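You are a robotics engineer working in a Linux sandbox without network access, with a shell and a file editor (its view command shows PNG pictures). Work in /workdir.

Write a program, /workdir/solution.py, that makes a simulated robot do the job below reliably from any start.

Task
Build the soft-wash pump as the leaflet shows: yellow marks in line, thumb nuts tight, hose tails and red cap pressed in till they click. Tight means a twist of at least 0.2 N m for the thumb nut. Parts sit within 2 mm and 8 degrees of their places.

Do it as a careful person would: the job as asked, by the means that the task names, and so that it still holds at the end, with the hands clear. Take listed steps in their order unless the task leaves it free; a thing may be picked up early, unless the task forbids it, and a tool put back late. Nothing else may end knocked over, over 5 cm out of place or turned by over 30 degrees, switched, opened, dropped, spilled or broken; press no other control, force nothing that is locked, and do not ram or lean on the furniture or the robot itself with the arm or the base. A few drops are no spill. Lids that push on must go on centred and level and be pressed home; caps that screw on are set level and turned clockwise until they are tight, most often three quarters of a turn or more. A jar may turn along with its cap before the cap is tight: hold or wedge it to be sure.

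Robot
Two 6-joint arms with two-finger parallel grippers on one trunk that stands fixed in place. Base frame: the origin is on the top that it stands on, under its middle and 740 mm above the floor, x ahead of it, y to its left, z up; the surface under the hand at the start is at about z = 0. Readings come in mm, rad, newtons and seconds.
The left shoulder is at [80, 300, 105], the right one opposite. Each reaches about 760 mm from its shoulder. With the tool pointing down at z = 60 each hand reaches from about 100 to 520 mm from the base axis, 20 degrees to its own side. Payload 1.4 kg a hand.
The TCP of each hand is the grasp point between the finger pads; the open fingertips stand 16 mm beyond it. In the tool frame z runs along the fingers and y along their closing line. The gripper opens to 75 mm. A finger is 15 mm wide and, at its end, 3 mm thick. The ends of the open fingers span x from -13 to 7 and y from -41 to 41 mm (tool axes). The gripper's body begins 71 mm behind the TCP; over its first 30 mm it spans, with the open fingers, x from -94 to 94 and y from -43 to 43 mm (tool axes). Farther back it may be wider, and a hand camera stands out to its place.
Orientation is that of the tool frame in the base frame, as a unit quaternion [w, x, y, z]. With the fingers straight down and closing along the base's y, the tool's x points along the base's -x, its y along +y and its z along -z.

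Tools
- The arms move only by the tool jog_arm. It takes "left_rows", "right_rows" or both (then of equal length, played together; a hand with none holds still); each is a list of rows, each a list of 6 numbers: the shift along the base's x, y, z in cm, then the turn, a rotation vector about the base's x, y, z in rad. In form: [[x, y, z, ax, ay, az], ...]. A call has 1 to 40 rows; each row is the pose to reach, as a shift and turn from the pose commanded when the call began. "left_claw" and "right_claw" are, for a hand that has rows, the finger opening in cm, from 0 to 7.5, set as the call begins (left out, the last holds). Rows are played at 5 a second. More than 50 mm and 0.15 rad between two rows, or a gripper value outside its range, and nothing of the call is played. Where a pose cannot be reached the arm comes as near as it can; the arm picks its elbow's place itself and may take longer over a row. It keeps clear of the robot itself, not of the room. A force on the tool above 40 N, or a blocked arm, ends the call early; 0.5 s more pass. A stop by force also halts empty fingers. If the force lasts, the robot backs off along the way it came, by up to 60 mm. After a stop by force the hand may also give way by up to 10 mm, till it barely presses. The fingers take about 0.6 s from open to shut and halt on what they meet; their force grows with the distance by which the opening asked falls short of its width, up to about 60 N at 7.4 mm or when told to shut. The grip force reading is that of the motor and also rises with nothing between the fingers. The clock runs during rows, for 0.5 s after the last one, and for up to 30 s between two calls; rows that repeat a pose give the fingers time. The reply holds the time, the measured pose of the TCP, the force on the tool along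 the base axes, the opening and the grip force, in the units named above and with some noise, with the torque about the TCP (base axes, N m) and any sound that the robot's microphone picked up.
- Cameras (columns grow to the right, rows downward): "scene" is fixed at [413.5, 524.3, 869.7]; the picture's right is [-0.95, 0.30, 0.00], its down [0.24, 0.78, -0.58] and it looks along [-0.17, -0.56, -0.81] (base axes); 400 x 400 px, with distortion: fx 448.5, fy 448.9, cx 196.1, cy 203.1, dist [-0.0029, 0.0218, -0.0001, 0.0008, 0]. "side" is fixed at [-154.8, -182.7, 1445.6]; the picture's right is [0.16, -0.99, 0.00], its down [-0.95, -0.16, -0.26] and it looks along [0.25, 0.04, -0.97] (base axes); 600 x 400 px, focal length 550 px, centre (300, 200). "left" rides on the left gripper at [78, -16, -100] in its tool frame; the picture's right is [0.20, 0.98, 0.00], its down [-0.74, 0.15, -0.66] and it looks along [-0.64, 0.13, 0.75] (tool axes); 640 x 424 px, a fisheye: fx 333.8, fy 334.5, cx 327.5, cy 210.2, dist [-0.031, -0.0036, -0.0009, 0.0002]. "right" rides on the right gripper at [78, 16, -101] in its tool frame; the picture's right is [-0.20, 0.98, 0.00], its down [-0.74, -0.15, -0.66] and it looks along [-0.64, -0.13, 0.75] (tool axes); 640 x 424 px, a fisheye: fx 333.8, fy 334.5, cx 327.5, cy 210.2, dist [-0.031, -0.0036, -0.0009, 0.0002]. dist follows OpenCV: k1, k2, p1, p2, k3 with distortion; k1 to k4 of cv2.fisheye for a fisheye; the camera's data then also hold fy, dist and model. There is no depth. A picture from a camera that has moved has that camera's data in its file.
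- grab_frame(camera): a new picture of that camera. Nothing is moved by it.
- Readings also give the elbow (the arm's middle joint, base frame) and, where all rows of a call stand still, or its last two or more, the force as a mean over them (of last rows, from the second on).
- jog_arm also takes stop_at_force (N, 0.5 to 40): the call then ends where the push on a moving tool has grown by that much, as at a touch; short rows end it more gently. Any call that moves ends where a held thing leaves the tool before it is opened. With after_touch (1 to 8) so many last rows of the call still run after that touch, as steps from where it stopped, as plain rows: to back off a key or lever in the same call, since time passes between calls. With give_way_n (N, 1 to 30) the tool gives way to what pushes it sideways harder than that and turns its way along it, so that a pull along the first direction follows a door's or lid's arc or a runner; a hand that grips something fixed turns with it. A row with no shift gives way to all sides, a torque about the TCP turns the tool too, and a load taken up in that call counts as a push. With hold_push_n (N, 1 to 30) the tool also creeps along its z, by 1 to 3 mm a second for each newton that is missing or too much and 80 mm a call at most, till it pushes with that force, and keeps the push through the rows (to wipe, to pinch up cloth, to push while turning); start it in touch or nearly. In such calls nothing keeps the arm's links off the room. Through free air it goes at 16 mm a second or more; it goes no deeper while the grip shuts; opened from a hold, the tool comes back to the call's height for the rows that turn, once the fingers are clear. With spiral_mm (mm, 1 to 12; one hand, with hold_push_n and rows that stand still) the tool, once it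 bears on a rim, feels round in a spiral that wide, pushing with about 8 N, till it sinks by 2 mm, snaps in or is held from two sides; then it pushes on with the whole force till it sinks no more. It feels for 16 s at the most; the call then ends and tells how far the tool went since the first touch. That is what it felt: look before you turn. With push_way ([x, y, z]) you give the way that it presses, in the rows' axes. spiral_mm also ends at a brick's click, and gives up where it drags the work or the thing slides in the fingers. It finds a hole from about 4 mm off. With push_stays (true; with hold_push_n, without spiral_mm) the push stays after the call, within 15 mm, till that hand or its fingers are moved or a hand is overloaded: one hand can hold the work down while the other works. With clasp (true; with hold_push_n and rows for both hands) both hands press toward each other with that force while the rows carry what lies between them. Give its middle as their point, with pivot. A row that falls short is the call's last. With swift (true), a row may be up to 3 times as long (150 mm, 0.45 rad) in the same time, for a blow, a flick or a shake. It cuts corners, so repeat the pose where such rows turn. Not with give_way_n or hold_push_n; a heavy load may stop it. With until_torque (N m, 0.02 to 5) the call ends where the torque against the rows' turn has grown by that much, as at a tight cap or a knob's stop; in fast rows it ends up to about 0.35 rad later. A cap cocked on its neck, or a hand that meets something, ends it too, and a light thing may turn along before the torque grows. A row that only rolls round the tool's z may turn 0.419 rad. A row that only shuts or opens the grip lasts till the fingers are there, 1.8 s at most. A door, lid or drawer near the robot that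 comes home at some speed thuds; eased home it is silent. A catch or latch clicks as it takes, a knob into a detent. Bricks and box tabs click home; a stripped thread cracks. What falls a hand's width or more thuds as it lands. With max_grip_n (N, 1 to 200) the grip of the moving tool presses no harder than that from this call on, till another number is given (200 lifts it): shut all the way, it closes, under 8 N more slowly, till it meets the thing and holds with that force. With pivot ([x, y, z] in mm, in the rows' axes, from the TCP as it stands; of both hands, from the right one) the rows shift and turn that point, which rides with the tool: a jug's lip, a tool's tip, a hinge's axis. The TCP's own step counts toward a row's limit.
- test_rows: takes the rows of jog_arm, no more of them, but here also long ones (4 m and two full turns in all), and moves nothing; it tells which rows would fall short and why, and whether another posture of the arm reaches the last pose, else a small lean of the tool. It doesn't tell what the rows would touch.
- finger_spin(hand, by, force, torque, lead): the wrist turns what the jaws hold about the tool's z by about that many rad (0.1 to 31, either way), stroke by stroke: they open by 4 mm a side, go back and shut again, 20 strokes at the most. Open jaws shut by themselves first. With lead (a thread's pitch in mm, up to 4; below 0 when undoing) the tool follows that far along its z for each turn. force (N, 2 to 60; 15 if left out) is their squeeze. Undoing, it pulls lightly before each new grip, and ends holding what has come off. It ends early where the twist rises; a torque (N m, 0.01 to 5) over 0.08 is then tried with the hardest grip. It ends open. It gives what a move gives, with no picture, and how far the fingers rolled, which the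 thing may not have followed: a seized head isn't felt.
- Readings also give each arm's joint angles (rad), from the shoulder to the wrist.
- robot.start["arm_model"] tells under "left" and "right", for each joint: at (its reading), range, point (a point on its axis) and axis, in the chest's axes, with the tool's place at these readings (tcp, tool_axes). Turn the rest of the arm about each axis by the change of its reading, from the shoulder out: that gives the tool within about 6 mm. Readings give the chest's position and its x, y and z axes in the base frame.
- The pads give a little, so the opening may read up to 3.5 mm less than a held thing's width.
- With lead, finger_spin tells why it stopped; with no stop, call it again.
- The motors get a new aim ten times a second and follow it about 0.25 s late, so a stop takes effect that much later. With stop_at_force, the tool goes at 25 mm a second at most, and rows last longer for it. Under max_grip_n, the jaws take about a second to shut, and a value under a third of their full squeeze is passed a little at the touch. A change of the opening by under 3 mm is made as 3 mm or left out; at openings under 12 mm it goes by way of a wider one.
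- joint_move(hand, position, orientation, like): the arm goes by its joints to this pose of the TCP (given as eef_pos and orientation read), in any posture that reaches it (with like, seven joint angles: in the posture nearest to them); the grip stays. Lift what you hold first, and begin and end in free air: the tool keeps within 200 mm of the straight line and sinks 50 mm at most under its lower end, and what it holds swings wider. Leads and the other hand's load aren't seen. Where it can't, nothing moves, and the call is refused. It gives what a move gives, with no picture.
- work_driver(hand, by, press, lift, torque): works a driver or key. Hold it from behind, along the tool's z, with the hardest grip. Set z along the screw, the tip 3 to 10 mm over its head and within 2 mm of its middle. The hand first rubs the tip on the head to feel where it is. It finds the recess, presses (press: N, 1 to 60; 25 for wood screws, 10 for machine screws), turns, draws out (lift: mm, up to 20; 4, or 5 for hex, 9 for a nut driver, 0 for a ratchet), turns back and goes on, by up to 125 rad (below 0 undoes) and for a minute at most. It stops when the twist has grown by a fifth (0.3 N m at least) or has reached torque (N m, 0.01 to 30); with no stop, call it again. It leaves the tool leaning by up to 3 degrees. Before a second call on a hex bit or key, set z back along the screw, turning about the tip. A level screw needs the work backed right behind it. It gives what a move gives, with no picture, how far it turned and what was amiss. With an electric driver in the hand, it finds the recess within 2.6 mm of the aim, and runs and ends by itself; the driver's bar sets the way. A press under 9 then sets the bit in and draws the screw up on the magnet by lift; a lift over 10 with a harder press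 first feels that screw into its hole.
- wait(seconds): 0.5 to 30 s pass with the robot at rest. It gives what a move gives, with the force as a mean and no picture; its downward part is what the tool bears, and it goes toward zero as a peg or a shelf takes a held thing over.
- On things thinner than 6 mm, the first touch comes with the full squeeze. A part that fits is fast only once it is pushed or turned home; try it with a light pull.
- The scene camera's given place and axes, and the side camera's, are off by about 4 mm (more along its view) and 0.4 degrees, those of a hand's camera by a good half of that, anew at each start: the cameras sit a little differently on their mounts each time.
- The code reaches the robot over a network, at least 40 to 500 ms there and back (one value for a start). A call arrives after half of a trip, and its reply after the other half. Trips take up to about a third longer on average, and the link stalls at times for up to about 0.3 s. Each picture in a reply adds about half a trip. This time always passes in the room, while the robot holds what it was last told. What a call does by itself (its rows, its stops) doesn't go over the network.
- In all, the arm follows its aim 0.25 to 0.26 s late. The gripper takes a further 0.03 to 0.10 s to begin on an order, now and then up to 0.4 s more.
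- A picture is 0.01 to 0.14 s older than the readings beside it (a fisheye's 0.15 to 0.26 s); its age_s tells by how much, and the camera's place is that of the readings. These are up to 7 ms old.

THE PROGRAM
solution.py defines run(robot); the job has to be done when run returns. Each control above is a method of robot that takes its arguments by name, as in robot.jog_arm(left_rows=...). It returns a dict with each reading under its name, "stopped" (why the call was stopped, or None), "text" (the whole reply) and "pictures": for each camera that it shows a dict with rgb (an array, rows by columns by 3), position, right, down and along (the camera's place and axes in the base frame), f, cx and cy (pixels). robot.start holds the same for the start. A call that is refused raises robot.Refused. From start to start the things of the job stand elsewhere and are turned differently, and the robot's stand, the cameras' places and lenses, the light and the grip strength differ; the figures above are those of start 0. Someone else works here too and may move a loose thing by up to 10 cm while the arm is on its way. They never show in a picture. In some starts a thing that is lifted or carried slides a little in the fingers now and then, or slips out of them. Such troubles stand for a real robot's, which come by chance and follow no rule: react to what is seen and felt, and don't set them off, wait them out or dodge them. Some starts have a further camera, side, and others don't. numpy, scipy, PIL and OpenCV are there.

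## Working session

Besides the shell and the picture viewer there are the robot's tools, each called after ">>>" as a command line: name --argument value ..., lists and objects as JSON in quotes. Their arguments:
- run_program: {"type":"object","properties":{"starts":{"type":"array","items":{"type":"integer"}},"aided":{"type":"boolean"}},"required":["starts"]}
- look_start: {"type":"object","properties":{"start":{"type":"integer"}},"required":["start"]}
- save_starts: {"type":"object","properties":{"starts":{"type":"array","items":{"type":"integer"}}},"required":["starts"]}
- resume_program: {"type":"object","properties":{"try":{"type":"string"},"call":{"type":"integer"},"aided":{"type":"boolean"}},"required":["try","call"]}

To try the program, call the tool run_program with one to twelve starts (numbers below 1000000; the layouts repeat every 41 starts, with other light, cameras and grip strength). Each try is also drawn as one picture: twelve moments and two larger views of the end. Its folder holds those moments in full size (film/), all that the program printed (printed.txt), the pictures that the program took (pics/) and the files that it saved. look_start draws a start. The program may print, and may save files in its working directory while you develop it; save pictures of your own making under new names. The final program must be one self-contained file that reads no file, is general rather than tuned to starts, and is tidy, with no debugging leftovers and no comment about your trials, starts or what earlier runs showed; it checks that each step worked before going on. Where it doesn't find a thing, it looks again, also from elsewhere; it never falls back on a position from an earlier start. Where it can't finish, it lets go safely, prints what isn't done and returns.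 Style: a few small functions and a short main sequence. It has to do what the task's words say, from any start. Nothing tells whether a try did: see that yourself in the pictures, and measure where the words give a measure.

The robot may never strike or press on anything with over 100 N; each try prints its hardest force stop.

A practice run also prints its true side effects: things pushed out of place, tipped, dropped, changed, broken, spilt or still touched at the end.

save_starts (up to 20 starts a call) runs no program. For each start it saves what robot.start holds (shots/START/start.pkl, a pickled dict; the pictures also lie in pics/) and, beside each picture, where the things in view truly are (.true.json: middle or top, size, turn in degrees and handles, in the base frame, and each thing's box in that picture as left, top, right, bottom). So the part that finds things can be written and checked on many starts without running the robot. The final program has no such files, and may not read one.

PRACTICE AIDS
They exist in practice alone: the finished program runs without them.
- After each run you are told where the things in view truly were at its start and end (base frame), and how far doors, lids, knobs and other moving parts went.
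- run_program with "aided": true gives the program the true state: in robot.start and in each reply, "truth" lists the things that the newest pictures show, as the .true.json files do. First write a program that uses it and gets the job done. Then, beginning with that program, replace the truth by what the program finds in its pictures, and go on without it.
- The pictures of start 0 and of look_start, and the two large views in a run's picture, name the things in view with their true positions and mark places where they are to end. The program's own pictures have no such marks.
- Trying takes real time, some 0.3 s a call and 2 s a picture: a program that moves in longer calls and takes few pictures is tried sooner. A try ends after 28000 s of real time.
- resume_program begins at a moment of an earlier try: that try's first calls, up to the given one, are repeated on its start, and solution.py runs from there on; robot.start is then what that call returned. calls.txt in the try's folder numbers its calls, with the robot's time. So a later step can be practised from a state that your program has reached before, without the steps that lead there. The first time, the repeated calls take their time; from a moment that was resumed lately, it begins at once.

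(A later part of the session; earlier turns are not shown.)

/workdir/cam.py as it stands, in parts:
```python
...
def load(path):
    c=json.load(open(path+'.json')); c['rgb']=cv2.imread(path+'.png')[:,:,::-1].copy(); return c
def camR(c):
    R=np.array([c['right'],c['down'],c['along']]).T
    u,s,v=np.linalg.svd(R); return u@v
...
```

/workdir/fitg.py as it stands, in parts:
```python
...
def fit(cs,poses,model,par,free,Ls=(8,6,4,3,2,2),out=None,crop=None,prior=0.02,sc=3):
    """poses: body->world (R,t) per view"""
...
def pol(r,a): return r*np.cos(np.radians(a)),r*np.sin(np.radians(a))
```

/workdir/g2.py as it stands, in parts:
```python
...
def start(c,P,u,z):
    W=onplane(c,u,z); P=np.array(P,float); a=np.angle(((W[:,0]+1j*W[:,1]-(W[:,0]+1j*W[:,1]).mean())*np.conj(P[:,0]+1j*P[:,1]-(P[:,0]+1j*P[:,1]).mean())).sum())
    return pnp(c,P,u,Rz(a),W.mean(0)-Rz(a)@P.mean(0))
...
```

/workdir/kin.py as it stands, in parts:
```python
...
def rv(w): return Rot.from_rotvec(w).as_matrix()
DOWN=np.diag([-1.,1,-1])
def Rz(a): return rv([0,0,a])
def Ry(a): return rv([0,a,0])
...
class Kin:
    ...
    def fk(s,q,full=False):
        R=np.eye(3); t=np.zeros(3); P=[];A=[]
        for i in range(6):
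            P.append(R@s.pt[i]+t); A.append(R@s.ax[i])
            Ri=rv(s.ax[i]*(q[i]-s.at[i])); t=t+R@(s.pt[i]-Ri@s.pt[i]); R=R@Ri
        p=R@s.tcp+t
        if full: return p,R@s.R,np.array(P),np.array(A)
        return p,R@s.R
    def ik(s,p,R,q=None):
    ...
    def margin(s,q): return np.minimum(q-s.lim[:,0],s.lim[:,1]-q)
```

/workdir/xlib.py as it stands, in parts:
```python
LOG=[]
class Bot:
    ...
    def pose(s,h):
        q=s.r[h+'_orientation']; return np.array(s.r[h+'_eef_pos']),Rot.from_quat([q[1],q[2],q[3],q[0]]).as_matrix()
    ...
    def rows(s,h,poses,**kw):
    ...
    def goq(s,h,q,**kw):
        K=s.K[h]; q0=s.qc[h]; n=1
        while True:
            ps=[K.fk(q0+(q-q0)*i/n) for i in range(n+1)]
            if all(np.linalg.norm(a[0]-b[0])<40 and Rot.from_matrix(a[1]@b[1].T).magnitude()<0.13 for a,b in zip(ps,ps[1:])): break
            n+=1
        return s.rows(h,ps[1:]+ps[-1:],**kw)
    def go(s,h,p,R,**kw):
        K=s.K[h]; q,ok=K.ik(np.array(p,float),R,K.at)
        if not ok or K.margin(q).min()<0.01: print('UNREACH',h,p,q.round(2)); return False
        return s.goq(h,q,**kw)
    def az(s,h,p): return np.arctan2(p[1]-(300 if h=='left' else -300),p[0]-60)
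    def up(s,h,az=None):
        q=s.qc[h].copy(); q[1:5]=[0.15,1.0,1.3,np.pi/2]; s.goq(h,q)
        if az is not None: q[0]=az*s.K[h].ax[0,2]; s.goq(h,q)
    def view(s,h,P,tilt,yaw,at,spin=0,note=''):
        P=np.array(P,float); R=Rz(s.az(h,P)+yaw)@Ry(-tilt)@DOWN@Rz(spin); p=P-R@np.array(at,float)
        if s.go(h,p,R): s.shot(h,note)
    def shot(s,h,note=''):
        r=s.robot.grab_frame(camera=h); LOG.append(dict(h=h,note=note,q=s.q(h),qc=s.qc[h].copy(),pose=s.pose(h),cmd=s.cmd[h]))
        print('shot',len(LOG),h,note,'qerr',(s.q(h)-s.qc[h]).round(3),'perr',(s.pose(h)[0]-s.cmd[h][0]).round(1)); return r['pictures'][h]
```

View /workdir/v/a.png

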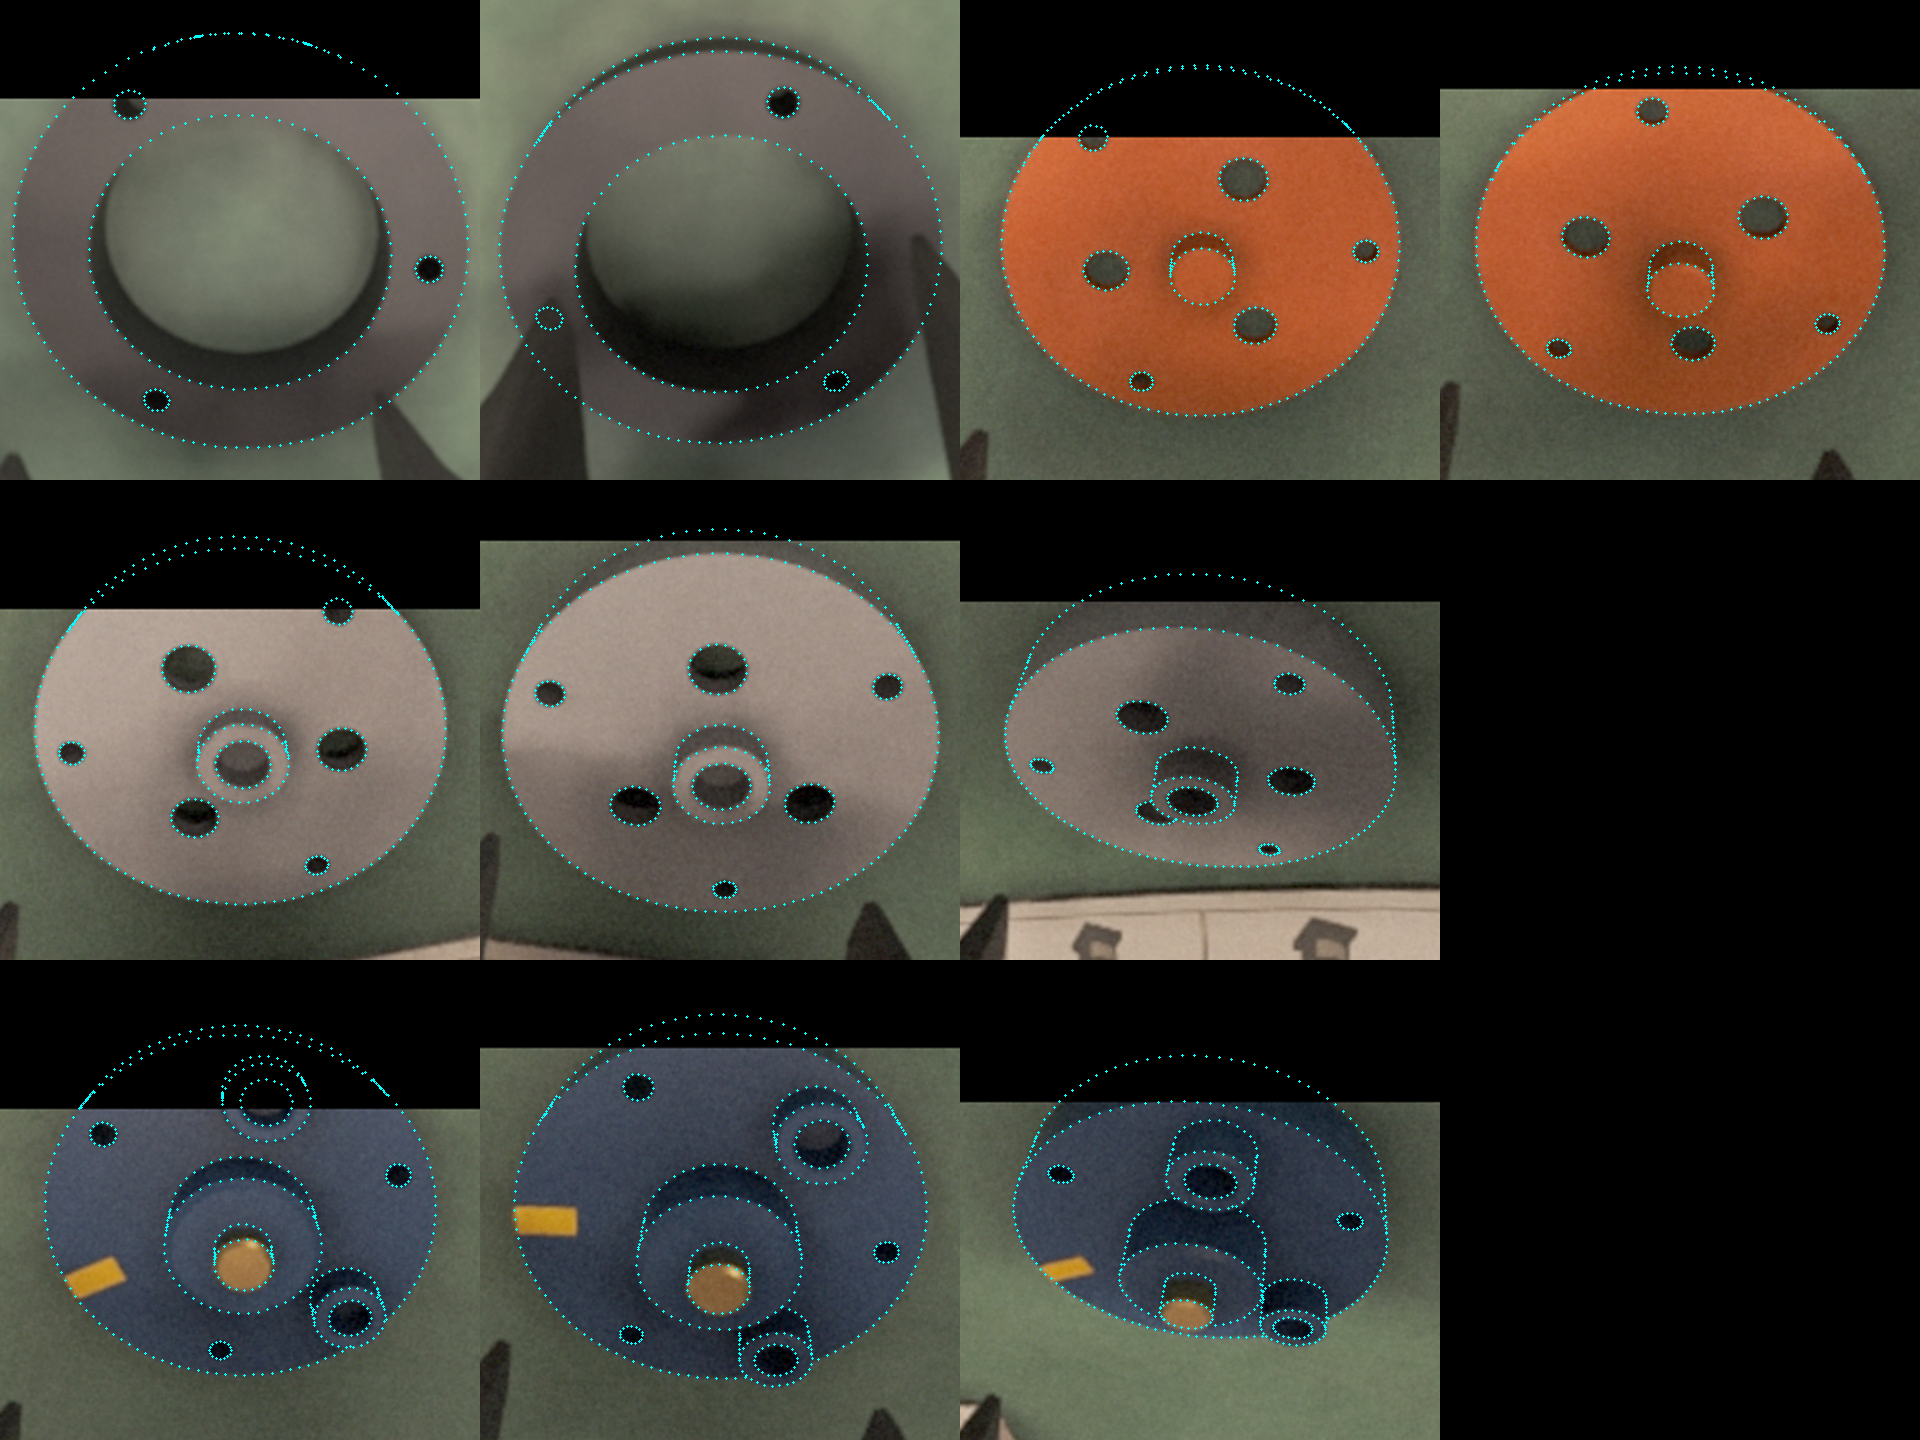

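```bash
cd /workdir; cat > t.py <<'E'
def run(robot):
    B=Bot(robot); M=np.array([354,-110,100.])
    B.up('left'); B.up('right')
    h='right'
    B.up(h,B.az(h,M))
    B.view(h,M,0.35,0,(5,0,125),note='motor')
    q0=B.qc[h].copy()
    for j in range(6):
        for k in list(range(1,9))+list(range(7,-9,-1))+list(range(-7,1)):
            q=q0.copy(); q[j]+=k*0.004; B.goq(h,q)
            if k%2==0: B.shot(h,f'j{j} {k}')
            else: LOG.append(dict(h=h,note=f'n{j} {k}',q=B.q(h),qc=B.qc[h].copy(),pose=B.pose(h),cmd=B.cmd[h]))
            LOG[-1]['F']=B.r[h+'_wrist_force']
    pickle.dump(LOG,open('log.pkl','wb'))
E
sed -i "s/print('shot',len(LOG).*; return r/LOG[-1]['cam']={k:v for k,v in r['pictures'][h].items()}; return r/" xlib.py; cat kin.py xlib.py t.py > solution.py
```

```text
(no output)
```

>>> run_program --starts '[0]'

```text
start 0: the program ran to its end; ended at 260 s after 294 calls; force stops 0; side effects: none; picture: runs/007_start0/film.png
truly, at the start (base frame, mm): cam bearing middle [169.0, -188.0, 6.0], turned 81.0 degrees; drive housing middle [132.0, -71.0, 10.0], turned -18.0 degrees; diaphragm plate middle [184.0, 131.0, 8.0], turned -32.0 degrees; diaphragm piston middle [439.0, -160.0, 8.0], turned -177.0 degrees; inlet valve middle [90.0, -172.0, 8.0], turned -23.0 degrees; diaphragm piston middle [249.0, -56.0, 8.0], turned -21.0 degrees; inlet valve middle [205.0, -330.0, 8.0], turned 149.0 degrees; diaphragm piston middle [297.0, -492.0, 8.0], turned 52.0 degrees; inlet valve middle [218.0, -169.0, 8.0], turned 17.0 degrees; valve plate middle [419.0, 39.0, 15.0], turned -80.0 degrees; outlet valve middle [290.0, 22.0, 8.0], turned 2.0 degrees; pump cover middle [357.0, 222.0, 22.0], turned 23.0 degrees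; thumb nut middle [385.0, -214.0, 13.0], turned -133.0 degrees; thumb nut middle [114.0, -223.0, 13.0], turned 93.0 degrees; thumb nut middle [303.0, -468.0, 13.0], turned -104.0 degrees; hose tail middle [530.0, -379.0, 8.0], turned 0.0 degrees
truly, at the end (base frame, mm): cam bearing middle [169.0, -188.0, 6.0], turned 81.0 degrees; drive housing middle [132.0, -71.0, 10.0], turned -18.0 degrees; diaphragm plate middle [184.0, 131.0, 8.0], turned -32.0 degrees; diaphragm piston middle [439.0, -160.0, 8.0], turned -177.0 degrees; inlet valve middle [90.0, -172.0, 8.0], turned -23.0 degrees; diaphragm piston middle [249.0, -56.0, 8.0], turned -21.0 degrees; inlet valve middle [205.0, -330.0, 8.0], turned 149.0 degrees; diaphragm piston middle [297.0, -492.0, 8.0], turned 52.0 degrees; inlet valve middle [218.0, -169.0, 8.0], turned 17.0 degrees; valve plate middle [419.0, 39.0, 15.0], turned -80.0 degrees; outlet valve middle [290.0, 22.0, 8.0], turned 2.0 degrees; pump cover middle [357.0, 222.0, 22.0], turned 23.0 degrees; thumb nut middle [385.0, -214.0, 13.0], turned -133.0 degrees; thumb nut middle [114.0, -223.0, 13.0], turned 93.0 degrees; thumb nut middle [303.0, -468.0, 13.0], turned -104.0 degrees; hose tail middle [530.0, -379.0, 8.0], turned 0.0 degrees
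```

```bash
cd /workdir; cat > g3.py <<'E'
from fitg import *
import pickle
from kin import *
from scipy.spatial.transform import Rotation as Rot
import io,contextlib
LOG=pickle.load(open('runs/007_start0/log.pkl','rb'))
K=Kin(pickle.load(open('shots/0/start.pkl','rb'))['arm_model']['right'])
def motor(p): return [(0,0,-10,0,52,1),(0,0,0,12.5,4.9,1)]+[(*pol(43,a),0,70.5,2.6,1) for a in (0,120,240)]
R=rv(np.radians([4.5,-0.83,-2.05])); t=np.array([355.3,-103.1,106.5]); ref=None; out=[]
for l in LOG:
    if 'cam' not in l: continue
    c=l['cam']
    with contextlib.redirect_stdout(io.StringIO()): _,((R,t),)=fit([c],[(R,t)],motor,{},[],Ls=(5,3,2,2))
    Rc=camR(c); pc=np.array(c['position'])
    # true camera pose in motor frame
    Rt=R.T@Rc; pt=R.T@(pc-t); out.append((l['note'],Rc,pc,Rt,pt,l['q'],l['qc'],l['F'] if 'F' in l else None))
pickle.dump(out,open('g3.pkl','wb'))
E
python3 g3.py; cat > g4.py <<'E'
import pickle
from kin import *
np.set_printoptions(suppress=True,linewidth=200)
out=pickle.load(open('g3.pkl','rb')); K=Kin(pickle.load(open('shots/0/start.pkl','rb'))['arm_model']['right'])
n,Rc0,pc0,Rt0,pt0,q0,qc0,_=out[0]
_,_,P,A=K.fk(q0,True); J=np.vstack([np.cross(A,pc0-P).T,A.T]); Ji=np.linalg.inv(J)
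G=Rc0@Rt0.T
tip=np.array([0,0,127.])
for n,Rc,pc,Rt,pt,q,qc,F in out[1:]:
    j=int(n[1])
    dr=Ji@np.r_[pc-pc0,Rot.from_matrix(Rc@Rc0.T).as_rotvec()]
    dt=Ji@np.r_[G@(pt-pt0),Rot.from_matrix(G@Rt@Rc0.T).as_rotvec()]
    X=pc0+Rc0@np.array([0,-100,200.]); xr=Rc.T@(X-pc); Xt=pt0+Rt0@np.array([0,-100,200.]); xt=Rt.T@(Xt-pt)
    print(n.ljust(6),'read',(dr*1000).round(0),'true',(dt*1000).round(0),'d',(Rc0@(xr-xt)).round(1),F)
E
python3 g4.py
```

```text
j0 2   read [ 3. -6.  7.  1. -0. -1.] true [  6. -36.  53. -36.   7.  -2.] d [ 1.4 -0.6 -2. ] [0.7, 0.3, 0.4]
j0 4   read [ 6. -6.  8.  1. -0. -7.] true [  6. -35.  52. -34.   8.  -6.] d [ 1.9 -1.3 -2. ] [1.6, 0.8, 0.9]
j0 6   read [17. -7.  9.  0.  0. -6.] true [ 17. -37.  55. -37.   8.  -7.] d [ 2.2 -1.1 -1.7] [0.7, 0.8, 0.3]
j0 8   read [26. -7.  9.  1.  0. -6.] true [ 23. -38.  54. -36.   5. -10.] d [ 2.3 -1.2 -1.5] [2.5, 0.8, 0.9]
j0 6   read [21. -6.  7.  2. -0. -7.] true [ 24. -36.  52. -34.   6.  -8.] d [ 1.2 -0.2 -1.5] [1.9, 1.2, 0.4]
j0 4   read [19. -7. 10.  1. -0. -7.] true [ 23. -33.  48. -31.   6.  -7.] d [ 1.   0.4 -1.1] [0.6, 2.1, 0.7]
j0 2   read [12. -7.  9.  2. -0. -8.] true [ 18. -36.  52. -32.   8.  -6.] d [ 0.9  0.7 -1.4] [0.4, 0.4, -0.7]
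j0 0   read [ 4. -7. 10.  2. -0. -8.] true [  9. -36.  52. -32.   5.  -7.] d [ 0.7  0.8 -1.5] [-0.5, 0.4, -0.6]
j0 -2  read [-8. -7. 10.  2.  0. -8.] true [ -1. -36.  54. -33.   7.  -6.] d [ 0.6  0.9 -1.8] [0.1, 0.1, 0.4]
j0 -4  read [-16.  -7.  10.   2.   0.  -8.] true [-11. -35.  51. -29.   4.  -8.] d [-0.2  0.6 -1.4] [0.2, 0.3, -0.3]
j0 -6  read [-20.  -7.   9.   3.   0.  -8.] true [-15. -36.  53. -31.   4.  -9.] d [-0.1  0.6 -1.8] [0.0, 0.5, -0.7]
j0 -8  read [-27.  -8.   9.   3.   1.  -8.] true [-22. -37.  54. -31.   5.  -9.] d [-0.2  0.6 -1.9] [0.5, 1.8, 0.7]
j0 -6  read [-27.  -8.  10.   3.  -1.  -8.] true [-22. -34.  50. -27.   4.  -8.] d [-0.   0.3 -1.9] [2.2, 1.3, 2.3]
j0 -4  read [-22.  -8.  11.   3.  -1.  -9.] true [-22. -36.  53. -29.   4.  -9.] d [ 1.  -1.1 -1.9] [0.6, -0.4, 0.3]
j0 -2  read [-16.  -8.  10.   3.  -0.  -8.] true [-16. -36.  52. -28.   4.  -7.] d [ 0.9 -1.1 -1.7] [0.8, 0.1, 0.4]
j0 0   read [-9. -8. 11.  3. -1. -9.] true [ -8. -35.  50. -27.   5.  -7.] d [ 0.9 -1.2 -1.3] [0.9, 0.3, 1.1]
j1 2   read [-5. -9. 15.  3. -1. -8.] true [ -6. -37.  57. -31.   5.  -8.] d [ 1.4 -1.1 -1.7] [2.1, 0.5, 2.2]
j1 4   read [-7. -8. 16.  3. -2. -8.] true [ -5. -39.  60. -32.   5.  -7.] d [ 1.1 -0.8 -1.4] [1.4, -0.9, 1.2]
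j1 6   read [-5. -4. 17.  3. -1. -8.] true [ -6. -32.  57. -28.   3.  -8.] d [ 1.3 -0.8 -1.1] [-0.3, -1.0, -0.1]
j1 8   read [-6.  3. 17.  3. -1. -8.] true [ -4. -26.  59. -30.   6.  -7.] d [ 1.4 -0.3 -1.2] [0.4, -0.9, 1.4]
j1 6   read [-7.  3. 17.  4. -1. -9.] true [ -6. -23.  55. -27.   3.  -7.] d [ 1.3 -0.1 -1.3] [-0.2, -1.6, -1.1]
j1 4   read [-4.  4. 12.  7. -0. -7.] true [ -3. -23.  50. -23.   7.  -5.] d [ 1.2 -1.  -1.3] [-1.0, -1.3, -2.0]
j1 2   read [-4.  3. 11.  8. -0. -7.] true [ -5. -23.  51. -24.   3.  -7.] d [ 1.3 -0.9 -1.9] [2.4, 1.4, 1.5]
j1 0   read [-5. -3. 11.  7. -2. -8.] true [ -3. -31.  54. -27.   6.  -5.] d [ 1.3 -0.7 -1.8] [2.2, 0.1, 0.8]
j1 -2  read [ -7. -11.  11.   7.  -2.  -8.] true [ -5. -41.  56. -29.   3.  -9.] d [ 0.9 -0.4 -2. ] [2.0, 1.0, 1.6]
j1 -4  read [ -6. -19.  10.   7.  -2.  -8.] true [ -4. -51.  60. -31.   5.  -9.] d [ 1.1 -0.9 -2.3] [1.3, 1.3, 2.0]
j1 -6  read [ -5. -23.  10.   7.  -1.  -9.] true [ -4. -54.  58. -29.   5.  -8.] d [ 0.9 -1.2 -2.1] [1.6, -0.2, -0.8]
j1 -8  read [ -6. -32.  13.   5.  -2.  -8.] true [ -4. -62.  59. -30.   7.  -6.] d [ 0.8 -1.  -2. ] [1.2, 1.0, 0.9]
j1 -6  read [ -6. -32.  13.   5.  -2.  -8.] true [ -4. -64.  61. -32.   6.  -7.] d [ 1.  -1.  -2.1] [1.9, 1.0, 1.5]
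j1 -4  read [ -4. -32.  14.   4.  -1.  -8.] true [ -3. -64.  61. -31.   8.  -5.] d [ 1.  -1.3 -1.6] [0.0, -0.2, -0.1]
j1 -2  read [ -3. -24.  12.   8.  -1.  -7.] true [ -4. -54.  58. -26.   5.  -7.] d [ 1.3 -1.4 -1.9] [-0.6, -1.2, -1.2]
j1 0   read [ -5. -24.  14.   4.  -1.  -8.] true [ -6. -58.  64. -34.   1. -12.] d [ 1.2 -0.9 -1.8] [-0.4, -0.2, 1.6]
j2 2   read [ -4. -21.  18.   4.  -1.  -8.] true [ -4. -49.  59. -27.   4.  -7.] d [ 1.1 -0.9 -1.5] [0.4, -0.2, 1.9]
j2 4   read [ -4. -21.  24.   5.  -1.  -8.] true [ -3. -53.  72. -33.   5.  -7.] d [ 1.5 -0.6 -1.7] [-0.8, -1.3, -0.9]
j2 6   read [ -3. -21.  32.   5.  -1.  -8.] true [ -4. -53.  81. -34.   2.  -9.] d [ 1.6 -0.4 -1.9] [-0.5, -1.2, -1.3]
j2 8   read [ -4. -21.  42.   4.  -1.  -8.] true [ -3. -58.  98. -41.   3.  -8.] d [ 1.4 -0.1 -1.8] [0.6, -0.5, 1.7]
j2 6   read [ -3. -20.  41.   4.  -1.  -8.] true [ -1. -57.  96. -40.   5.  -7.] d [ 1.4 -0.4 -1.6] [-1.3, -1.7, -1.1]
j2 4   read [ -5. -19.  37.   5.  -2.  -8.] true [ -5. -49.  83. -32.  -0. -12.] d [ 1.3 -0.1 -1.8] [-0.8, -1.2, -0.7]
j2 2   read [ -6. -16.  22.   7.  -2.  -8.] true [ -3. -47.  68. -29.   3.  -9.] d [ 0.9 -0.  -1.8] [-1.1, 0.5, -1.8]
j2 0   read [ -4. -17.  20.   5.  -1.  -8.] true [ -3. -45.  62. -28.   4.  -7.] d [ 1.  -0.5 -1.6] [0.8, 0.0, 0.0]
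j2 -2  read [ -3. -16.   8.   6.  -1.  -7.] true [ -4. -47.  54. -29.   3.  -7.] d [ 1.1 -1.  -1.5] [-1.4, -1.7, -3.3]
j2 -4  read [ -3. -16.   7.   6.  -1.  -7.] true [ -3. -47.  54. -30.   4.  -8.] d [ 1.2 -1.1 -2. ] [-1.4, -0.7, -1.3]
j2 -6  read [ -4. -16.  -5.   4.  -1.  -8.] true [ -8. -28.  12.  -7.  -2. -10.] d [ 0.2 -1.3 -0.6] [1.1, 0.6, 0.3]
j2 -8  read [ -3. -16. -16.   6.  -1.  -8.] true [ -5. -46.  28. -26.   3.  -9.] d [ 0.8 -1.7 -1.5] [-2.4, -1.3, -2.3]
j2 -6  read [ -4. -16. -15.   6.  -1.  -8.] true [ -4. -47.  30. -27.   4.  -9.] d [ 0.8 -1.5 -1.6] [1.3, 0.4, 2.9]
j2 -4  read [ -4. -16.  -4.   7.  -1.  -8.] true [ -4. -44.  38. -23.   4.  -9.] d [ 0.8 -1.2 -1.6] [-0.2, -0.6, -1.2]
j2 -2  read [ -2. -15.   5.   5.  -1.  -8.] true [ -1. -46.  49. -28.   7.  -6.] d [ 1.  -1.4 -1.4] [-0.8, -0.4, -0.9]
j2 0   read [ -3. -17.   9.   8.  -1.  -8.] true [ -2. -47.  56. -29.   5.  -9.] d [ 1.5 -0.8 -2. ] [2.0, 2.0, 2.1]
j3 2   read [ -3. -17.  12.  13.  -2.  -8.] true [ -2. -48.  59. -22.   4.  -7.] d [ 1.  -0.6 -1.5] [2.7, 2.7, 3.0]
j3 4   read [ -3. -16.  15.  20.  -1.  -8.] true [ -1. -46.  60. -14.   5.  -7.] d [ 0.9 -0.4 -1.5] [-2.1, -1.2, -2.4]
j3 6   read [ -4. -16.  15.  21.  -1.  -8.] true [ -1. -46.  60. -14.   5.  -7.] d [ 0.8 -0.1 -1.6] [2.0, 0.7, 1.0]
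j3 8   read [ -5. -16.  15.  29.  -2.  -8.] true [ -1. -47.  62.  -7.   5.  -9.] d [ 0.7  0.1 -1.8] [0.2, 0.2, 0.8]
j3 6   read [ -3. -15.  14.  29.  -1.  -8.] true [ -1. -47.  62.  -6.   5.  -8.] d [ 0.7 -0.6 -1.5] [-1.1, -0.7, -2.2]
j3 4   read [ -3. -16.  14.  26.  -2.  -8.] true [ -2. -48.  63. -12.   3. -11.] d [ 1.2 -0.5 -2. ] [0.8, 0.1, 1.0]
j3 2   read [ -3. -16.  15.  23.  -2.  -8.] true [ -2. -46.  60. -13.   2. -10.] d [ 1.  -0.3 -1.9] [-0.5, -0.3, -0.6]
j3 0   read [ -5. -16.  14.  13.  -2.  -8.] true [ -1. -48.  62. -24.   4.  -7.] d [ 0.8 -0.2 -1.9] [-0.1, 0.3, -1.5]
j3 -2  read [ -3. -15.  13.  12.  -2.  -8.] true [ -3. -50.  67. -30.   2. -10.] d [ 1.  -0.4 -2.3] [-0.7, -1.2, -1.7]
j3 -4  read [ -2. -16.  14.   0.  -1.  -7.] true [ -1. -45.  58. -34.   5.  -8.] d [ 1.1 -1.  -1.8] [-0.7, -0.2, -0.5]
j3 -6  read [ -4. -15.  13.  -9.  -2.  -7.] true [ -1. -45.  56. -42.   6.  -5.] d [ 0.6 -0.8 -1.4] [-0.7, 0.2, -0.1]
j3 -8  read [ -2. -16.  14. -14.  -1.  -7.] true [ -0. -47.  59. -48.   7.  -5.] d [ 1.1 -1.2 -1.6] [-1.3, -0.4, -1.5]
j3 -6  read [ -4. -16.  13. -13.  -1.  -8.] true [ -1. -48.  61. -50.   5.  -7.] d [ 0.9 -0.6 -1.8] [0.1, 0.7, 1.5]
j3 -4  read [ -3. -16.  14. -12.  -2.  -8.] true [  0. -47.  60. -48.   7.  -5.] d [ 1.  -0.6 -1.8] [0.5, 1.2, 0.6]
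j3 -2  read [ -4. -15.  13.  -2.  -2.  -8.] true [ -1. -46.  58. -37.   6.  -7.] d [ 0.7 -0.4 -1.5] [-2.3, -1.4, -3.2]
j3 0   read [ -5. -16.  13.  -2.  -2.  -8.] true [ -1. -46.  57. -36.   5.  -7.] d [ 0.7 -0.2 -1.6] [2.0, 0.9, 2.2]
j4 2   read [ -4. -15.  13.  -1.  -0.  -8.] true [ -1. -46.  57. -36.   6.  -6.] d [ 0.6 -0.2 -1.5] [0.2, 0.0, 0.4]
j4 4   read [ -4. -16.  12.   0.   4.  -8.] true [ -1. -48.  61. -38.  10.  -6.] d [ 0.9  0.  -2. ] [0.6, 0.0, 0.6]
j4 6   read [ -4. -16.  14.  -1.   8.  -8.] true [ -1. -44.  56. -34.  12.  -8.] d [ 0.5  0.1 -1.5] [1.6, 1.2, 2.1]
j4 8   read [ -4. -15.  12.   3.  22.  -9.] true [ -2. -45.  57. -30.  26.  -9.] d [ 0.  -0.2 -1.6] [-0.4, -0.1, -0.3]
j4 6   read [ -6. -15.  12.   3.  21.  -9.] true [ -2. -46.  59. -31.  26.  -9.] d [ 0.1 -0.1 -1.8] [0.3, 0.2, 0.6]
j4 4   read [ -5. -16.  13.   4.  19.  -9.] true [ -3. -46.  58. -29.  23. -11.] d [ 0.6 -0.4 -1.6] [-1.0, -0.9, -1.5]
j4 2   read [ -4. -16.  13.   5.  12. -10.] true [  0. -45.  56. -28.  22.  -7.] d [ 0.7 -0.9 -1.5] [1.3, 1.1, 0.7]
j4 0   read [ -3. -16.  13.   4.   8.  -9.] true [ -1. -45.  56. -27.  17.  -7.] d [ 0.8 -1.3 -1.5] [0.9, 0.2, 0.9]
j4 -2  read [ -2. -16.  14.   4.   3.  -9.] true [ -2. -44.  55. -28.   9.  -9.] d [ 1.4 -1.3 -1.5] [1.2, 0.9, 0.8]
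j4 -4  read [ -3. -16.  14.   4.  -4.  -9.] true [ -1. -45.  57. -29.   5.  -8.] d [ 1.5 -1.1 -1.6] [0.5, -0.3, -0.3]
j4 -6  read [ -1. -16.  14.   4. -11.  -9.] true [ -3. -49.  61. -33.  -5. -11.] d [ 1.6 -1.6 -1.5] [-0.1, -0.8, 0.0]
j4 -8  read [ -2. -15.  13.   5. -27.  -8.] true [ -1. -45.  56. -29. -19.  -8.] d [ 1.3 -1.1 -1.4] [-1.5, -1.1, -2.6]
j4 -6  read [ -3. -15.  12.   5. -26.  -9.] true [ -1. -46.  58. -30. -20.  -9.] d [ 1.2 -0.7 -1.6] [0.5, -0.3, 0.2]
j4 -4  read [ -3. -17.  14.   4. -24. -10.] true [  0. -46.  58. -31. -17.  -8.] d [ 1.2 -0.2 -1.7] [2.0, 1.8, 1.8]
j4 -2  read [ -2. -16.  17.   3. -18.  -9.] true [ -3. -46.  64. -34. -16. -11.] d [ 1.2 -0.  -1.7] [-1.7, -1.1, -1.1]
j4 0   read [ -4. -15.  16.   3. -13. -10.] true [ -2. -47.  63. -34. -11. -11.] d [ 0.8  0.2 -1.6] [-2.3, -2.0, -1.7]
j5 2   read [ -4. -15.  15.   3.  -7.  -7.] true [ -0. -46.  60. -31.  -1.  -6.] d [ 0.7 -0.2 -1.6] [-1.0, -0.9, -1.9]
j5 4   read [ -3. -16.  15.   4.  -6.   3.] true [  1. -45.  59. -31.   1.   4.] d [ 0.8 -0.4 -1.6] [0.2, -0.2, -0.7]
j5 6   read [ -5. -15.  14.   4.  -7.  10.] true [ -0. -44.  56. -29.  -0.  12.] d [ 0.5  0.1 -1.5] [0.6, 0.3, 0.4]
j5 8   read [ -4. -16.  14.   4.  -7.  12.] true [ -0. -44.  58. -30.  -0.  12.] d [ 0.8 -0.1 -1.6] [0.5, -0.5, -0.7]
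j5 6   read [ -4. -15.  13.   4.  -7.  13.] true [ -0. -44.  57. -30.  -0.  13.] d [ 0.7 -0.1 -1.6] [-1.1, -1.0, -1.2]
j5 4   read [ -5. -15.  13.   4.  -7.  12.] true [  0. -45.  58. -30.   0.  12.] d [ 0.6  0.1 -1.6] [1.1, -0.2, 0.1]
j5 2   read [ -4. -16.  15.   4.  -7.   8.] true [ -1. -50.  67. -36.  -2.   7.] d [ 0.7 -0.2 -2. ] [2.1, 1.6, 1.5]
j5 0   read [ -3. -16.  16.   4.  -6.   4.] true [ -3. -50.  67. -36.  -4.   0.] d [ 0.9 -0.2 -1.9] [-0.4, -0.1, 0.3]
j5 -2  read [ -1. -15.  16.   5.  -5.  -5.] true [ -2. -49.  66. -34.  -3.  -5.] d [ 1.  -0.4 -1.6] [-1.0, -1.5, -1.1]
j5 -4  read [ -4. -17.  17.   4.  -6. -22.] true [ -0. -47.  60. -30.  -0. -19.] d [ 0.5  0.3 -1.3] [0.7, 0.1, 0.2]
j5 -6  read [ -3. -16.  16.   4.  -6. -23.] true [ -0. -47.  62. -31.  -1. -22.] d [ 0.7 -0.2 -1.6] [0.9, 0.7, 0.9]
j5 -8  read [ -1. -15.  15.   5.  -5. -34.] true [ -0. -47.  60. -28.  -0. -33.] d [ 0.8 -0.8 -1.1] [-2.2, -1.6, -1.8]
j5 -6  read [ -1. -15.  15.   5.  -5. -33.] true [ -0. -45.  57. -26.  -0. -34.] d [ 0.6 -0.8 -1.1] [-0.5, -0.1, -0.4]
j5 -4  read [ -2. -16.  15.   6.  -6. -31.] true [  0. -47.  61. -30.   1. -30.] d [ 1.  -0.3 -1.4] [-0.3, -0.8, -1.2]
j5 -2  read [ -2. -16.  15.   5.  -5. -20.] true [  0. -47.  59. -28.   0. -20.] d [ 0.7 -0.2 -1.2] [0.7, -0.6, -1.1]
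j5 0   read [ -2. -16.  15.   5.  -5. -20.] true [  1. -46.  58. -27.   1. -20.] d [ 0.7 -0.3 -1.1] [-0.4, -0.7, -0.1]
```

```bash
cd /workdir; cat > t.py <<'E'
def run(robot):
    np.set_printoptions(suppress=True,linewidth=200)
    B=Bot(robot); M=np.array([354,-110,100.])
    B.up('left'); B.up('right')
    h='right'; K=B.K[h]
    B.up(h,B.az(h,M))
    B.view(h,M,0.35,0,(5,0,125),note='motor')
    q0=B.qc[h].copy(); rng=np.random.default_rng(0)
    S=np.array([1,1,-1,1,1,1.])
    def dith(a,n,rep,sg=S): return [sg*a*(1-i/n)*(-1)**i for i in range(n) for _ in range(rep)]
    meth={'plain':[],
      'dith.02x10':dith(.02,10,1),'dith.02x20':dith(.02,20,1),'dith.012x20':dith(.012,20,1),'dith.03x30':dith(.03,30,1),'dith.02x36':dith(.02,36,1),
      'dith.015x16r2':dith(.015,16,2),'dith.015x12r3':dith(.015,12,3),
      'run1':[S*.03]*3,'run3':[S*.03]*2+[S*.02,S*.01],'run6':[S*.03]*2+[S*.03*(1-i/6) for i in range(1,6)],'runfast':[S*.06]*3,
      }
    for name,seq in meth.items():
        E=[];EQ=[]
        for k in range(14):
            q=q0+rng.uniform(-.012,.012,6)
            B.rows(h,[K.fk(q+d) for d in seq]+[K.fk(q)]*2)
            E.append(B.pose(h)[0]-B.cmd[h][0]); EQ.append(B.q(h)-q)
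        E=np.array(E);EQ=np.array(EQ)*1000
        print(name.ljust(14),'mean',E.mean(0).round(2),'std',E.std(0).round(2),'q mean',EQ.mean(0).round(1),'std',EQ.std(0).round(1))
E
cat kin.py xlib.py t.py > solution.py
```

```text
(no output)
```

>>> run_program --starts '[0,5]'

```text
start 0: the program ran to its end; ended at 763 s after 174 calls; force stops 0; side effects: none; picture: runs/008_start0/film.png
truly, at the start (base frame, mm): cam bearing middle [169.0, -188.0, 6.0], turned 81.0 degrees; drive housing middle [132.0, -71.0, 10.0], turned -18.0 degrees; diaphragm plate middle [184.0, 131.0, 8.0], turned -32.0 degrees; diaphragm piston middle [439.0, -160.0, 8.0], turned -177.0 degrees; inlet valve middle [90.0, -172.0, 8.0], turned -23.0 degrees; diaphragm piston middle [249.0, -56.0, 8.0], turned -21.0 degrees; inlet valve middle [205.0, -330.0, 8.0], turned 149.0 degrees; diaphragm piston middle [297.0, -492.0, 8.0], turned 52.0 degrees; inlet valve middle [218.0, -169.0, 8.0], turned 17.0 degrees; valve plate middle [419.0, 39.0, 15.0], turned -80.0 degrees; outlet valve middle [290.0, 22.0, 8.0], turned 2.0 degrees; pump cover middle [357.0, 222.0, 22.0], turned 23.0 degrees; thumb nut middle [385.0, -214.0, 13.0], turned -133.0 degrees; thumb nut middle [114.0, -223.0, 13.0], turned 93.0 degrees; thumb nut middle [303.0, -468.0, 13.0], turned -104.0 degrees; hose tail middle [530.0, -379.0, 8.0], turned 0.0 degrees
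truly, at the end (base frame, mm): cam bearing middle [169.0, -188.0, 6.0], turned 81.0 degrees; drive housing middle [132.0, -71.0, 10.0], turned -18.0 degrees; diaphragm plate middle [184.0, 131.0, 8.0], turned -32.0 degrees; diaphragm piston middle [439.0, -160.0, 8.0], turned -177.0 degrees; inlet valve middle [90.0, -172.0, 8.0], turned -23.0 degrees; diaphragm piston middle [249.0, -56.0, 8.0], turned -21.0 degrees; inlet valve middle [205.0, -330.0, 8.0], turned 149.0 degrees; diaphragm piston middle [297.0, -492.0, 8.0], turned 52.0 degrees; inlet valve middle [218.0, -169.0, 8.0], turned 17.0 degrees; valve plate middle [419.0, 39.0, 15.0], turned -80.0 degrees; outlet valve middle [290.0, 22.0, 8.0], turned 2.0 degrees; pump cover middle [357.0, 222.0, 22.0], turned 23.0 degrees; thumb nut middle [385.0, -214.0, 13.0], turned -133.0 degrees; thumb nut middle [114.0, -223.0, 13.0], turned 93.0 degrees; thumb nut middle [303.0, -468.0, 13.0], turned -104.0 degrees; hose tail middle [530.0, -379.0, 8.0], turned 0.0 degrees
plain          mean [-0.01  0.05 -0.66] std [1.89 1.   2.85] q mean [ 0.3  2.3 -0.   1.1 -0.2 -1.2] std [2.3 7.1 7.6 5.  4.  4.5]
dith.02x10     mean [ 0.02 -0.05 -0.63] std [0.48 0.3  0.33] q mean [ 0.4  2.2 -0.2  0.7  0.6 -0.4] std [1.1 2.7 2.7 2.7 1.7 2.4]
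dith.02x20     mean [-0.11  0.25 -0.37] std [0.4  0.36 0.37] q mean [ 0.9  2.6 -1.2  1.4 -0.4 -0.6] std [1.  1.7 2.7 2.  1.6 1.7]
dith.012x20    mean [ 0.02  0.1  -0.7 ] std [0.5  0.45 1.08] q mean [ 0.3  3.5 -1.4  2.  -0.1 -0.7] std [1.3 3.4 2.3 1.4 2.2 2.4]
dith.03x30     mean [-0.21 -0.22 -0.64] std [0.46 0.4  0.48] q mean [-0.4  2.9 -0.3  2.6 -1.6 -1.6] std [1.4 1.1 2.8 2.  1.7 1.8]
dith.02x36     mean [-0.21 -0.32 -0.61] std [0.33 0.36 0.4 ] q mean [-0.6  1.9  0.1  1.7 -0.7 -2. ] std [1.1 1.2 2.1 1.9 1.3 2. ]
dith.015x16r2  mean [-0.1  -0.43 -0.28] std [0.42 0.3  0.54] q mean [-1.   1.9 -1.5  2.8 -0.7 -1.8] std [1.1 1.5 2.7 1.2 1.6 1. ]
dith.015x12r3  mean [-0.11 -0.28 -0.71] std [0.48 0.43 0.47] q mean [-0.6  1.3  1.3  0.6 -1.1 -1.7] std [1.4 1.7 2.1 2.1 1.7 1.9]
run1           mean [ 0.3   1.24 -1.93] std [0.5  0.52 0.76] q mean [ 6.2 13.  -7.6  7.1  7.4  5.6] std [1.7 3.6 5.7 3.8 2.2 2.2]
run3           mean [ 0.21  0.33 -1.67] std [0.4  0.34 0.46] q mean [ 4.7 13.1 -8.5  9.5  9.3  6.1] std [1.7 3.1 4.3 3.4 1.9 2. ]
run6           mean [ 0.13  0.19 -1.78] std [0.44 0.46 0.49] q mean [ 4.6 12.7 -8.   9.9  9.6  5.9] std [2.1 3.  3.5 2.9 2.6 2.6]
runfast        mean [ 0.22  0.45 -2.26] std [0.5  0.43 0.53] q mean [ 4.9 11.6 -4.3  6.1  8.9  4.8] std [1.9 3.  3.5 2.7 2.6 3.3]

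start 5: the program ran to its end; ended at 813 s after 174 calls; force stops 0; side effects: none; picture: runs/008_start5/film.png
truly, at the start (base frame, mm): cam bearing middle [221.0, -8.0, 6.0], turned 92.0 degrees; drive housing middle [285.0, 235.0, 10.0], turned -90.0 degrees; diaphragm plate middle [190.0, 390.0, 8.0], turned 172.0 degrees; diaphragm piston middle [116.0, 96.0, 8.0], turned -68.0 degrees; inlet valve middle [204.0, 168.0, 8.0], turned -78.0 degrees; diaphragm piston middle [505.0, -186.0, 8.0], turned -31.0 degrees; inlet valve middle [217.0, 133.0, 8.0], turned -156.0 degrees; diaphragm piston middle [230.0, 50.0, 8.0], turned 29.0 degrees; inlet valve middle [93.0, -119.0, 8.0], turned -111.0 degrees; valve plate middle [419.0, 266.0, 15.0], turned 111.0 degrees; outlet valve middle [164.0, 120.0, 8.0], turned 6.0 degrees; pump cover middle [551.0, 428.0, 22.0], turned -147.0 degrees; thumb nut middle [221.0, -66.0, 13.0], turned 113.0 degrees; thumb nut middle [466.0, -254.0, 13.0], turned 108.0 degrees; thumb nut middle [190.0, -136.0, 13.0], turned 61.0 degrees; hose tail middle [257.0, -263.0, 8.0], turned 86.0 degrees
truly, at the end (base frame, mm): cam bearing middle [221.0, -8.0, 6.0], turned 92.0 degrees; drive housing middle [285.0, 235.0, 10.0], turned -90.0 degrees; diaphragm plate middle [190.0, 390.0, 8.0], turned 172.0 degrees; diaphragm piston middle [116.0, 96.0, 8.0], turned -68.0 degrees; inlet valve middle [204.0, 168.0, 8.0], turned -78.0 degrees; diaphragm piston middle [505.0, -186.0, 8.0], turned -31.0 degrees; inlet valve middle [217.0, 133.0, 8.0], turned -156.0 degrees; diaphragm piston middle [230.0, 50.0, 8.0], turned 29.0 degrees; inlet valve middle [93.0, -119.0, 8.0], turned -111.0 degrees; valve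 plate middle [419.0, 266.0, 15.0], turned 111.0 degrees; outlet valve middle [164.0, 120.0, 8.0], turned 6.0 degrees; pump cover middle [551.0, 428.0, 22.0], turned -147.0 degrees; thumb nut middle [221.0, -66.0, 13.0], turned 113.0 degrees; thumb nut middle [466.0, -254.0, 13.0], turned 108.0 degrees; thumb nut middle [190.0, -136.0, 13.0], turned 61.0 degrees; hose tail middle [257.0, -263.0, 8.0], turned 86.0 degrees
plain          mean [ 0.28  0.02 -0.95] std [1.8  0.72 3.44] q mean [-1.6 -0.1  4.1 -3.7 -1.9 -1.5] std [2.5 6.9 7.7 5.5 4.  4.4]
dith.02x10     mean [-0.52  0.01 -1.04] std [0.52 0.4  0.61] q mean [ 1.2 -0.1  3.7 -0.7 -0.1 -0.9] std [1.2 2.  2.6 2.1 1.5 1.6]
dith.02x20     mean [ 0.12  0.12 -0.81] std [0.42 0.46 0.31] q mean [ 0.4  0.1  3.3 -2.4  1.6  1.2] std [1.6 1.9 1.2 1.9 1.  1.5]
dith.012x20    mean [ 0.14 -0.08 -1.06] std [0.49 0.58 0.8 ] q mean [-0.3  0.4  3.9 -2.9  0.3 -0.2] std [1.1 2.8 2.9 2.5 1.3 1.8]
dith.03x30     mean [ 0.21 -0.03 -0.97] std [0.33 0.31 0.8 ] q mean [-0.4 -0.2  4.  -2.5  0.4 -0.9] std [1.4 1.6 3.6 2.7 1.2 1.9]
dith.02x36     mean [-0.04  0.05 -0.93] std [0.28 0.38 0.49] q mean [ 0.6 -0.9  4.5 -3.1  0.6 -0.9] std [0.9 1.1 2.2 1.3 0.8 2. ]
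dith.015x16r2  mean [-0.28 -0.22 -1.08] std [0.41 0.38 0.48] q mean [-0.4 -0.8  4.5 -1.4 -0.1 -0.6] std [2.  1.3 2.2 2.1 2.2 1.9]
dith.015x12r3  mean [ 0.08 -0.26 -1.04] std [0.41 0.39 0.51] q mean [-0.4 -1.   5.5 -3.3  1.8  0.4] std [1.4 1.8 2.9 2.2 1.9 1.7]
run1           mean [ 0.05  0.87 -1.77] std [0.45 0.79 1.06] q mean [ 5.9 10.1 -5.   6.   8.8  5. ] std [3.2 3.  6.4 4.2 2.4 2.4]
run3           mean [-0.1   0.2  -1.66] std [0.56 0.48 0.79] q mean [ 3.8  9.4 -4.8  7.9  7.1  4.3] std [1.6 3.1 5.4 4.1 2.2 2.2]
run6           mean [ 0.02 -0.17 -2.55] std [0.42 0.53 0.38] q mean [ 2.8  9.5 -1.8  6.2  7.5  4.3] std [2.4 3.8 4.8 4.3 3.3 2.4]
runfast        mean [ 0.4   1.   -2.17] std [0.84 0.61 0.56] q mean [ 6.  11.  -4.8  4.5  9.1  5.1] std [2.1 3.9 4.6 2.5 2.4 2.8]
```

```bash
cd /workdir; cat > t.py <<'E'
def run(robot):
    np.set_printoptions(suppress=True,linewidth=200)
    B=Bot(robot); M=np.array([354,-110,100.])
    B.up('left'); B.up('right')
    S=np.array([1,1,-1,1,1,1.]); rng=np.random.default_rng(0)
    def view(h,P,tilt,yaw,at,spin,note,dither=True):
        K=B.K[h]; P=np.array(P,float); R=Rz(B.az(h,P)+yaw)@Ry(-tilt)@DOWN@Rz(spin); p=P-R@np.array(at,float)
        q,ok=K.ik(p,R)
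        if not ok or K.margin(q).min()<0.05: return False
        if note=='motor' and (p[2]<215 or (p+R@[130,0,-150])[2]<215): return False
        if note!='motor' and p[2]<80: return False
        if B.goq(h,q):
            B.rows(h,[K.fk(q+S*.02*(1-i/12)*(-1)**i) for i in range(12)]+[K.fk(q)]*2)
            B.shot(h,note)
        return True
    for h in ('right','left'):
        B.up(h,B.az(h,M)); n=0
        while n<14:
            n+=view(h,M,rng.uniform(.2,.9),rng.uniform(-.7,.7),(rng.uniform(-30,20),rng.uniform(-40,40),rng.uniform(120,190)),rng.uniform(-1.2,1.2),'motor')
        B.up(h)
        for name,P in {'right':[('housing',(132,-71,20)),('vplate',(419,39,20)),('dia',(184,131,6))],'left':[('dia',(184,131,6)),('cover',(357,222,20)),('vplate',(419,39,20)),('housing',(132,-71,20))]}[h]:
            if h=='right' and name=='vplate': continue
            B.up(h,B.az(h,P)); n=0
            for k in range(200):
                n+=view(h,P,rng.uniform(0,.5),rng.uniform(-.7,.7),(rng.uniform(-20,10),rng.uniform(-20,20),rng.uniform(70,130)),rng.uniform(-1.2,1.2),name)
                if n==4: break
            B.up(h)
        B.up(h,0.3 if h=='left' else -0.3)
    # gripper portraits
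    P=np.array([330,-60,300.]); R=Rz(0.7)@Ry(-0.9)@DOWN
    B.go('right',P,R)
    Rl=Rz(-0.85)@Ry(-0.9)@DOWN; C=P+R@[20,0,-70]
    B.go('left',C-Rl@np.array([-80,0,130.]),Rl)
    for spin,claw in ((0,7.5),(0,0),(1.57,7.5),(1.57,2),(-1.57,0)):
        B.go('right',P,R@Rz(spin),right_claw=claw); robot.wait(seconds=1); B.shot('left','grip'); LOG[-1]['other']=B.pose('right'); B.shot('right','self')
    pickle.dump((robot.start,LOG),open('log.pkl','wb'))
E
cat kin.py xlib.py t.py > solution.py
```

```text
(no output)
```

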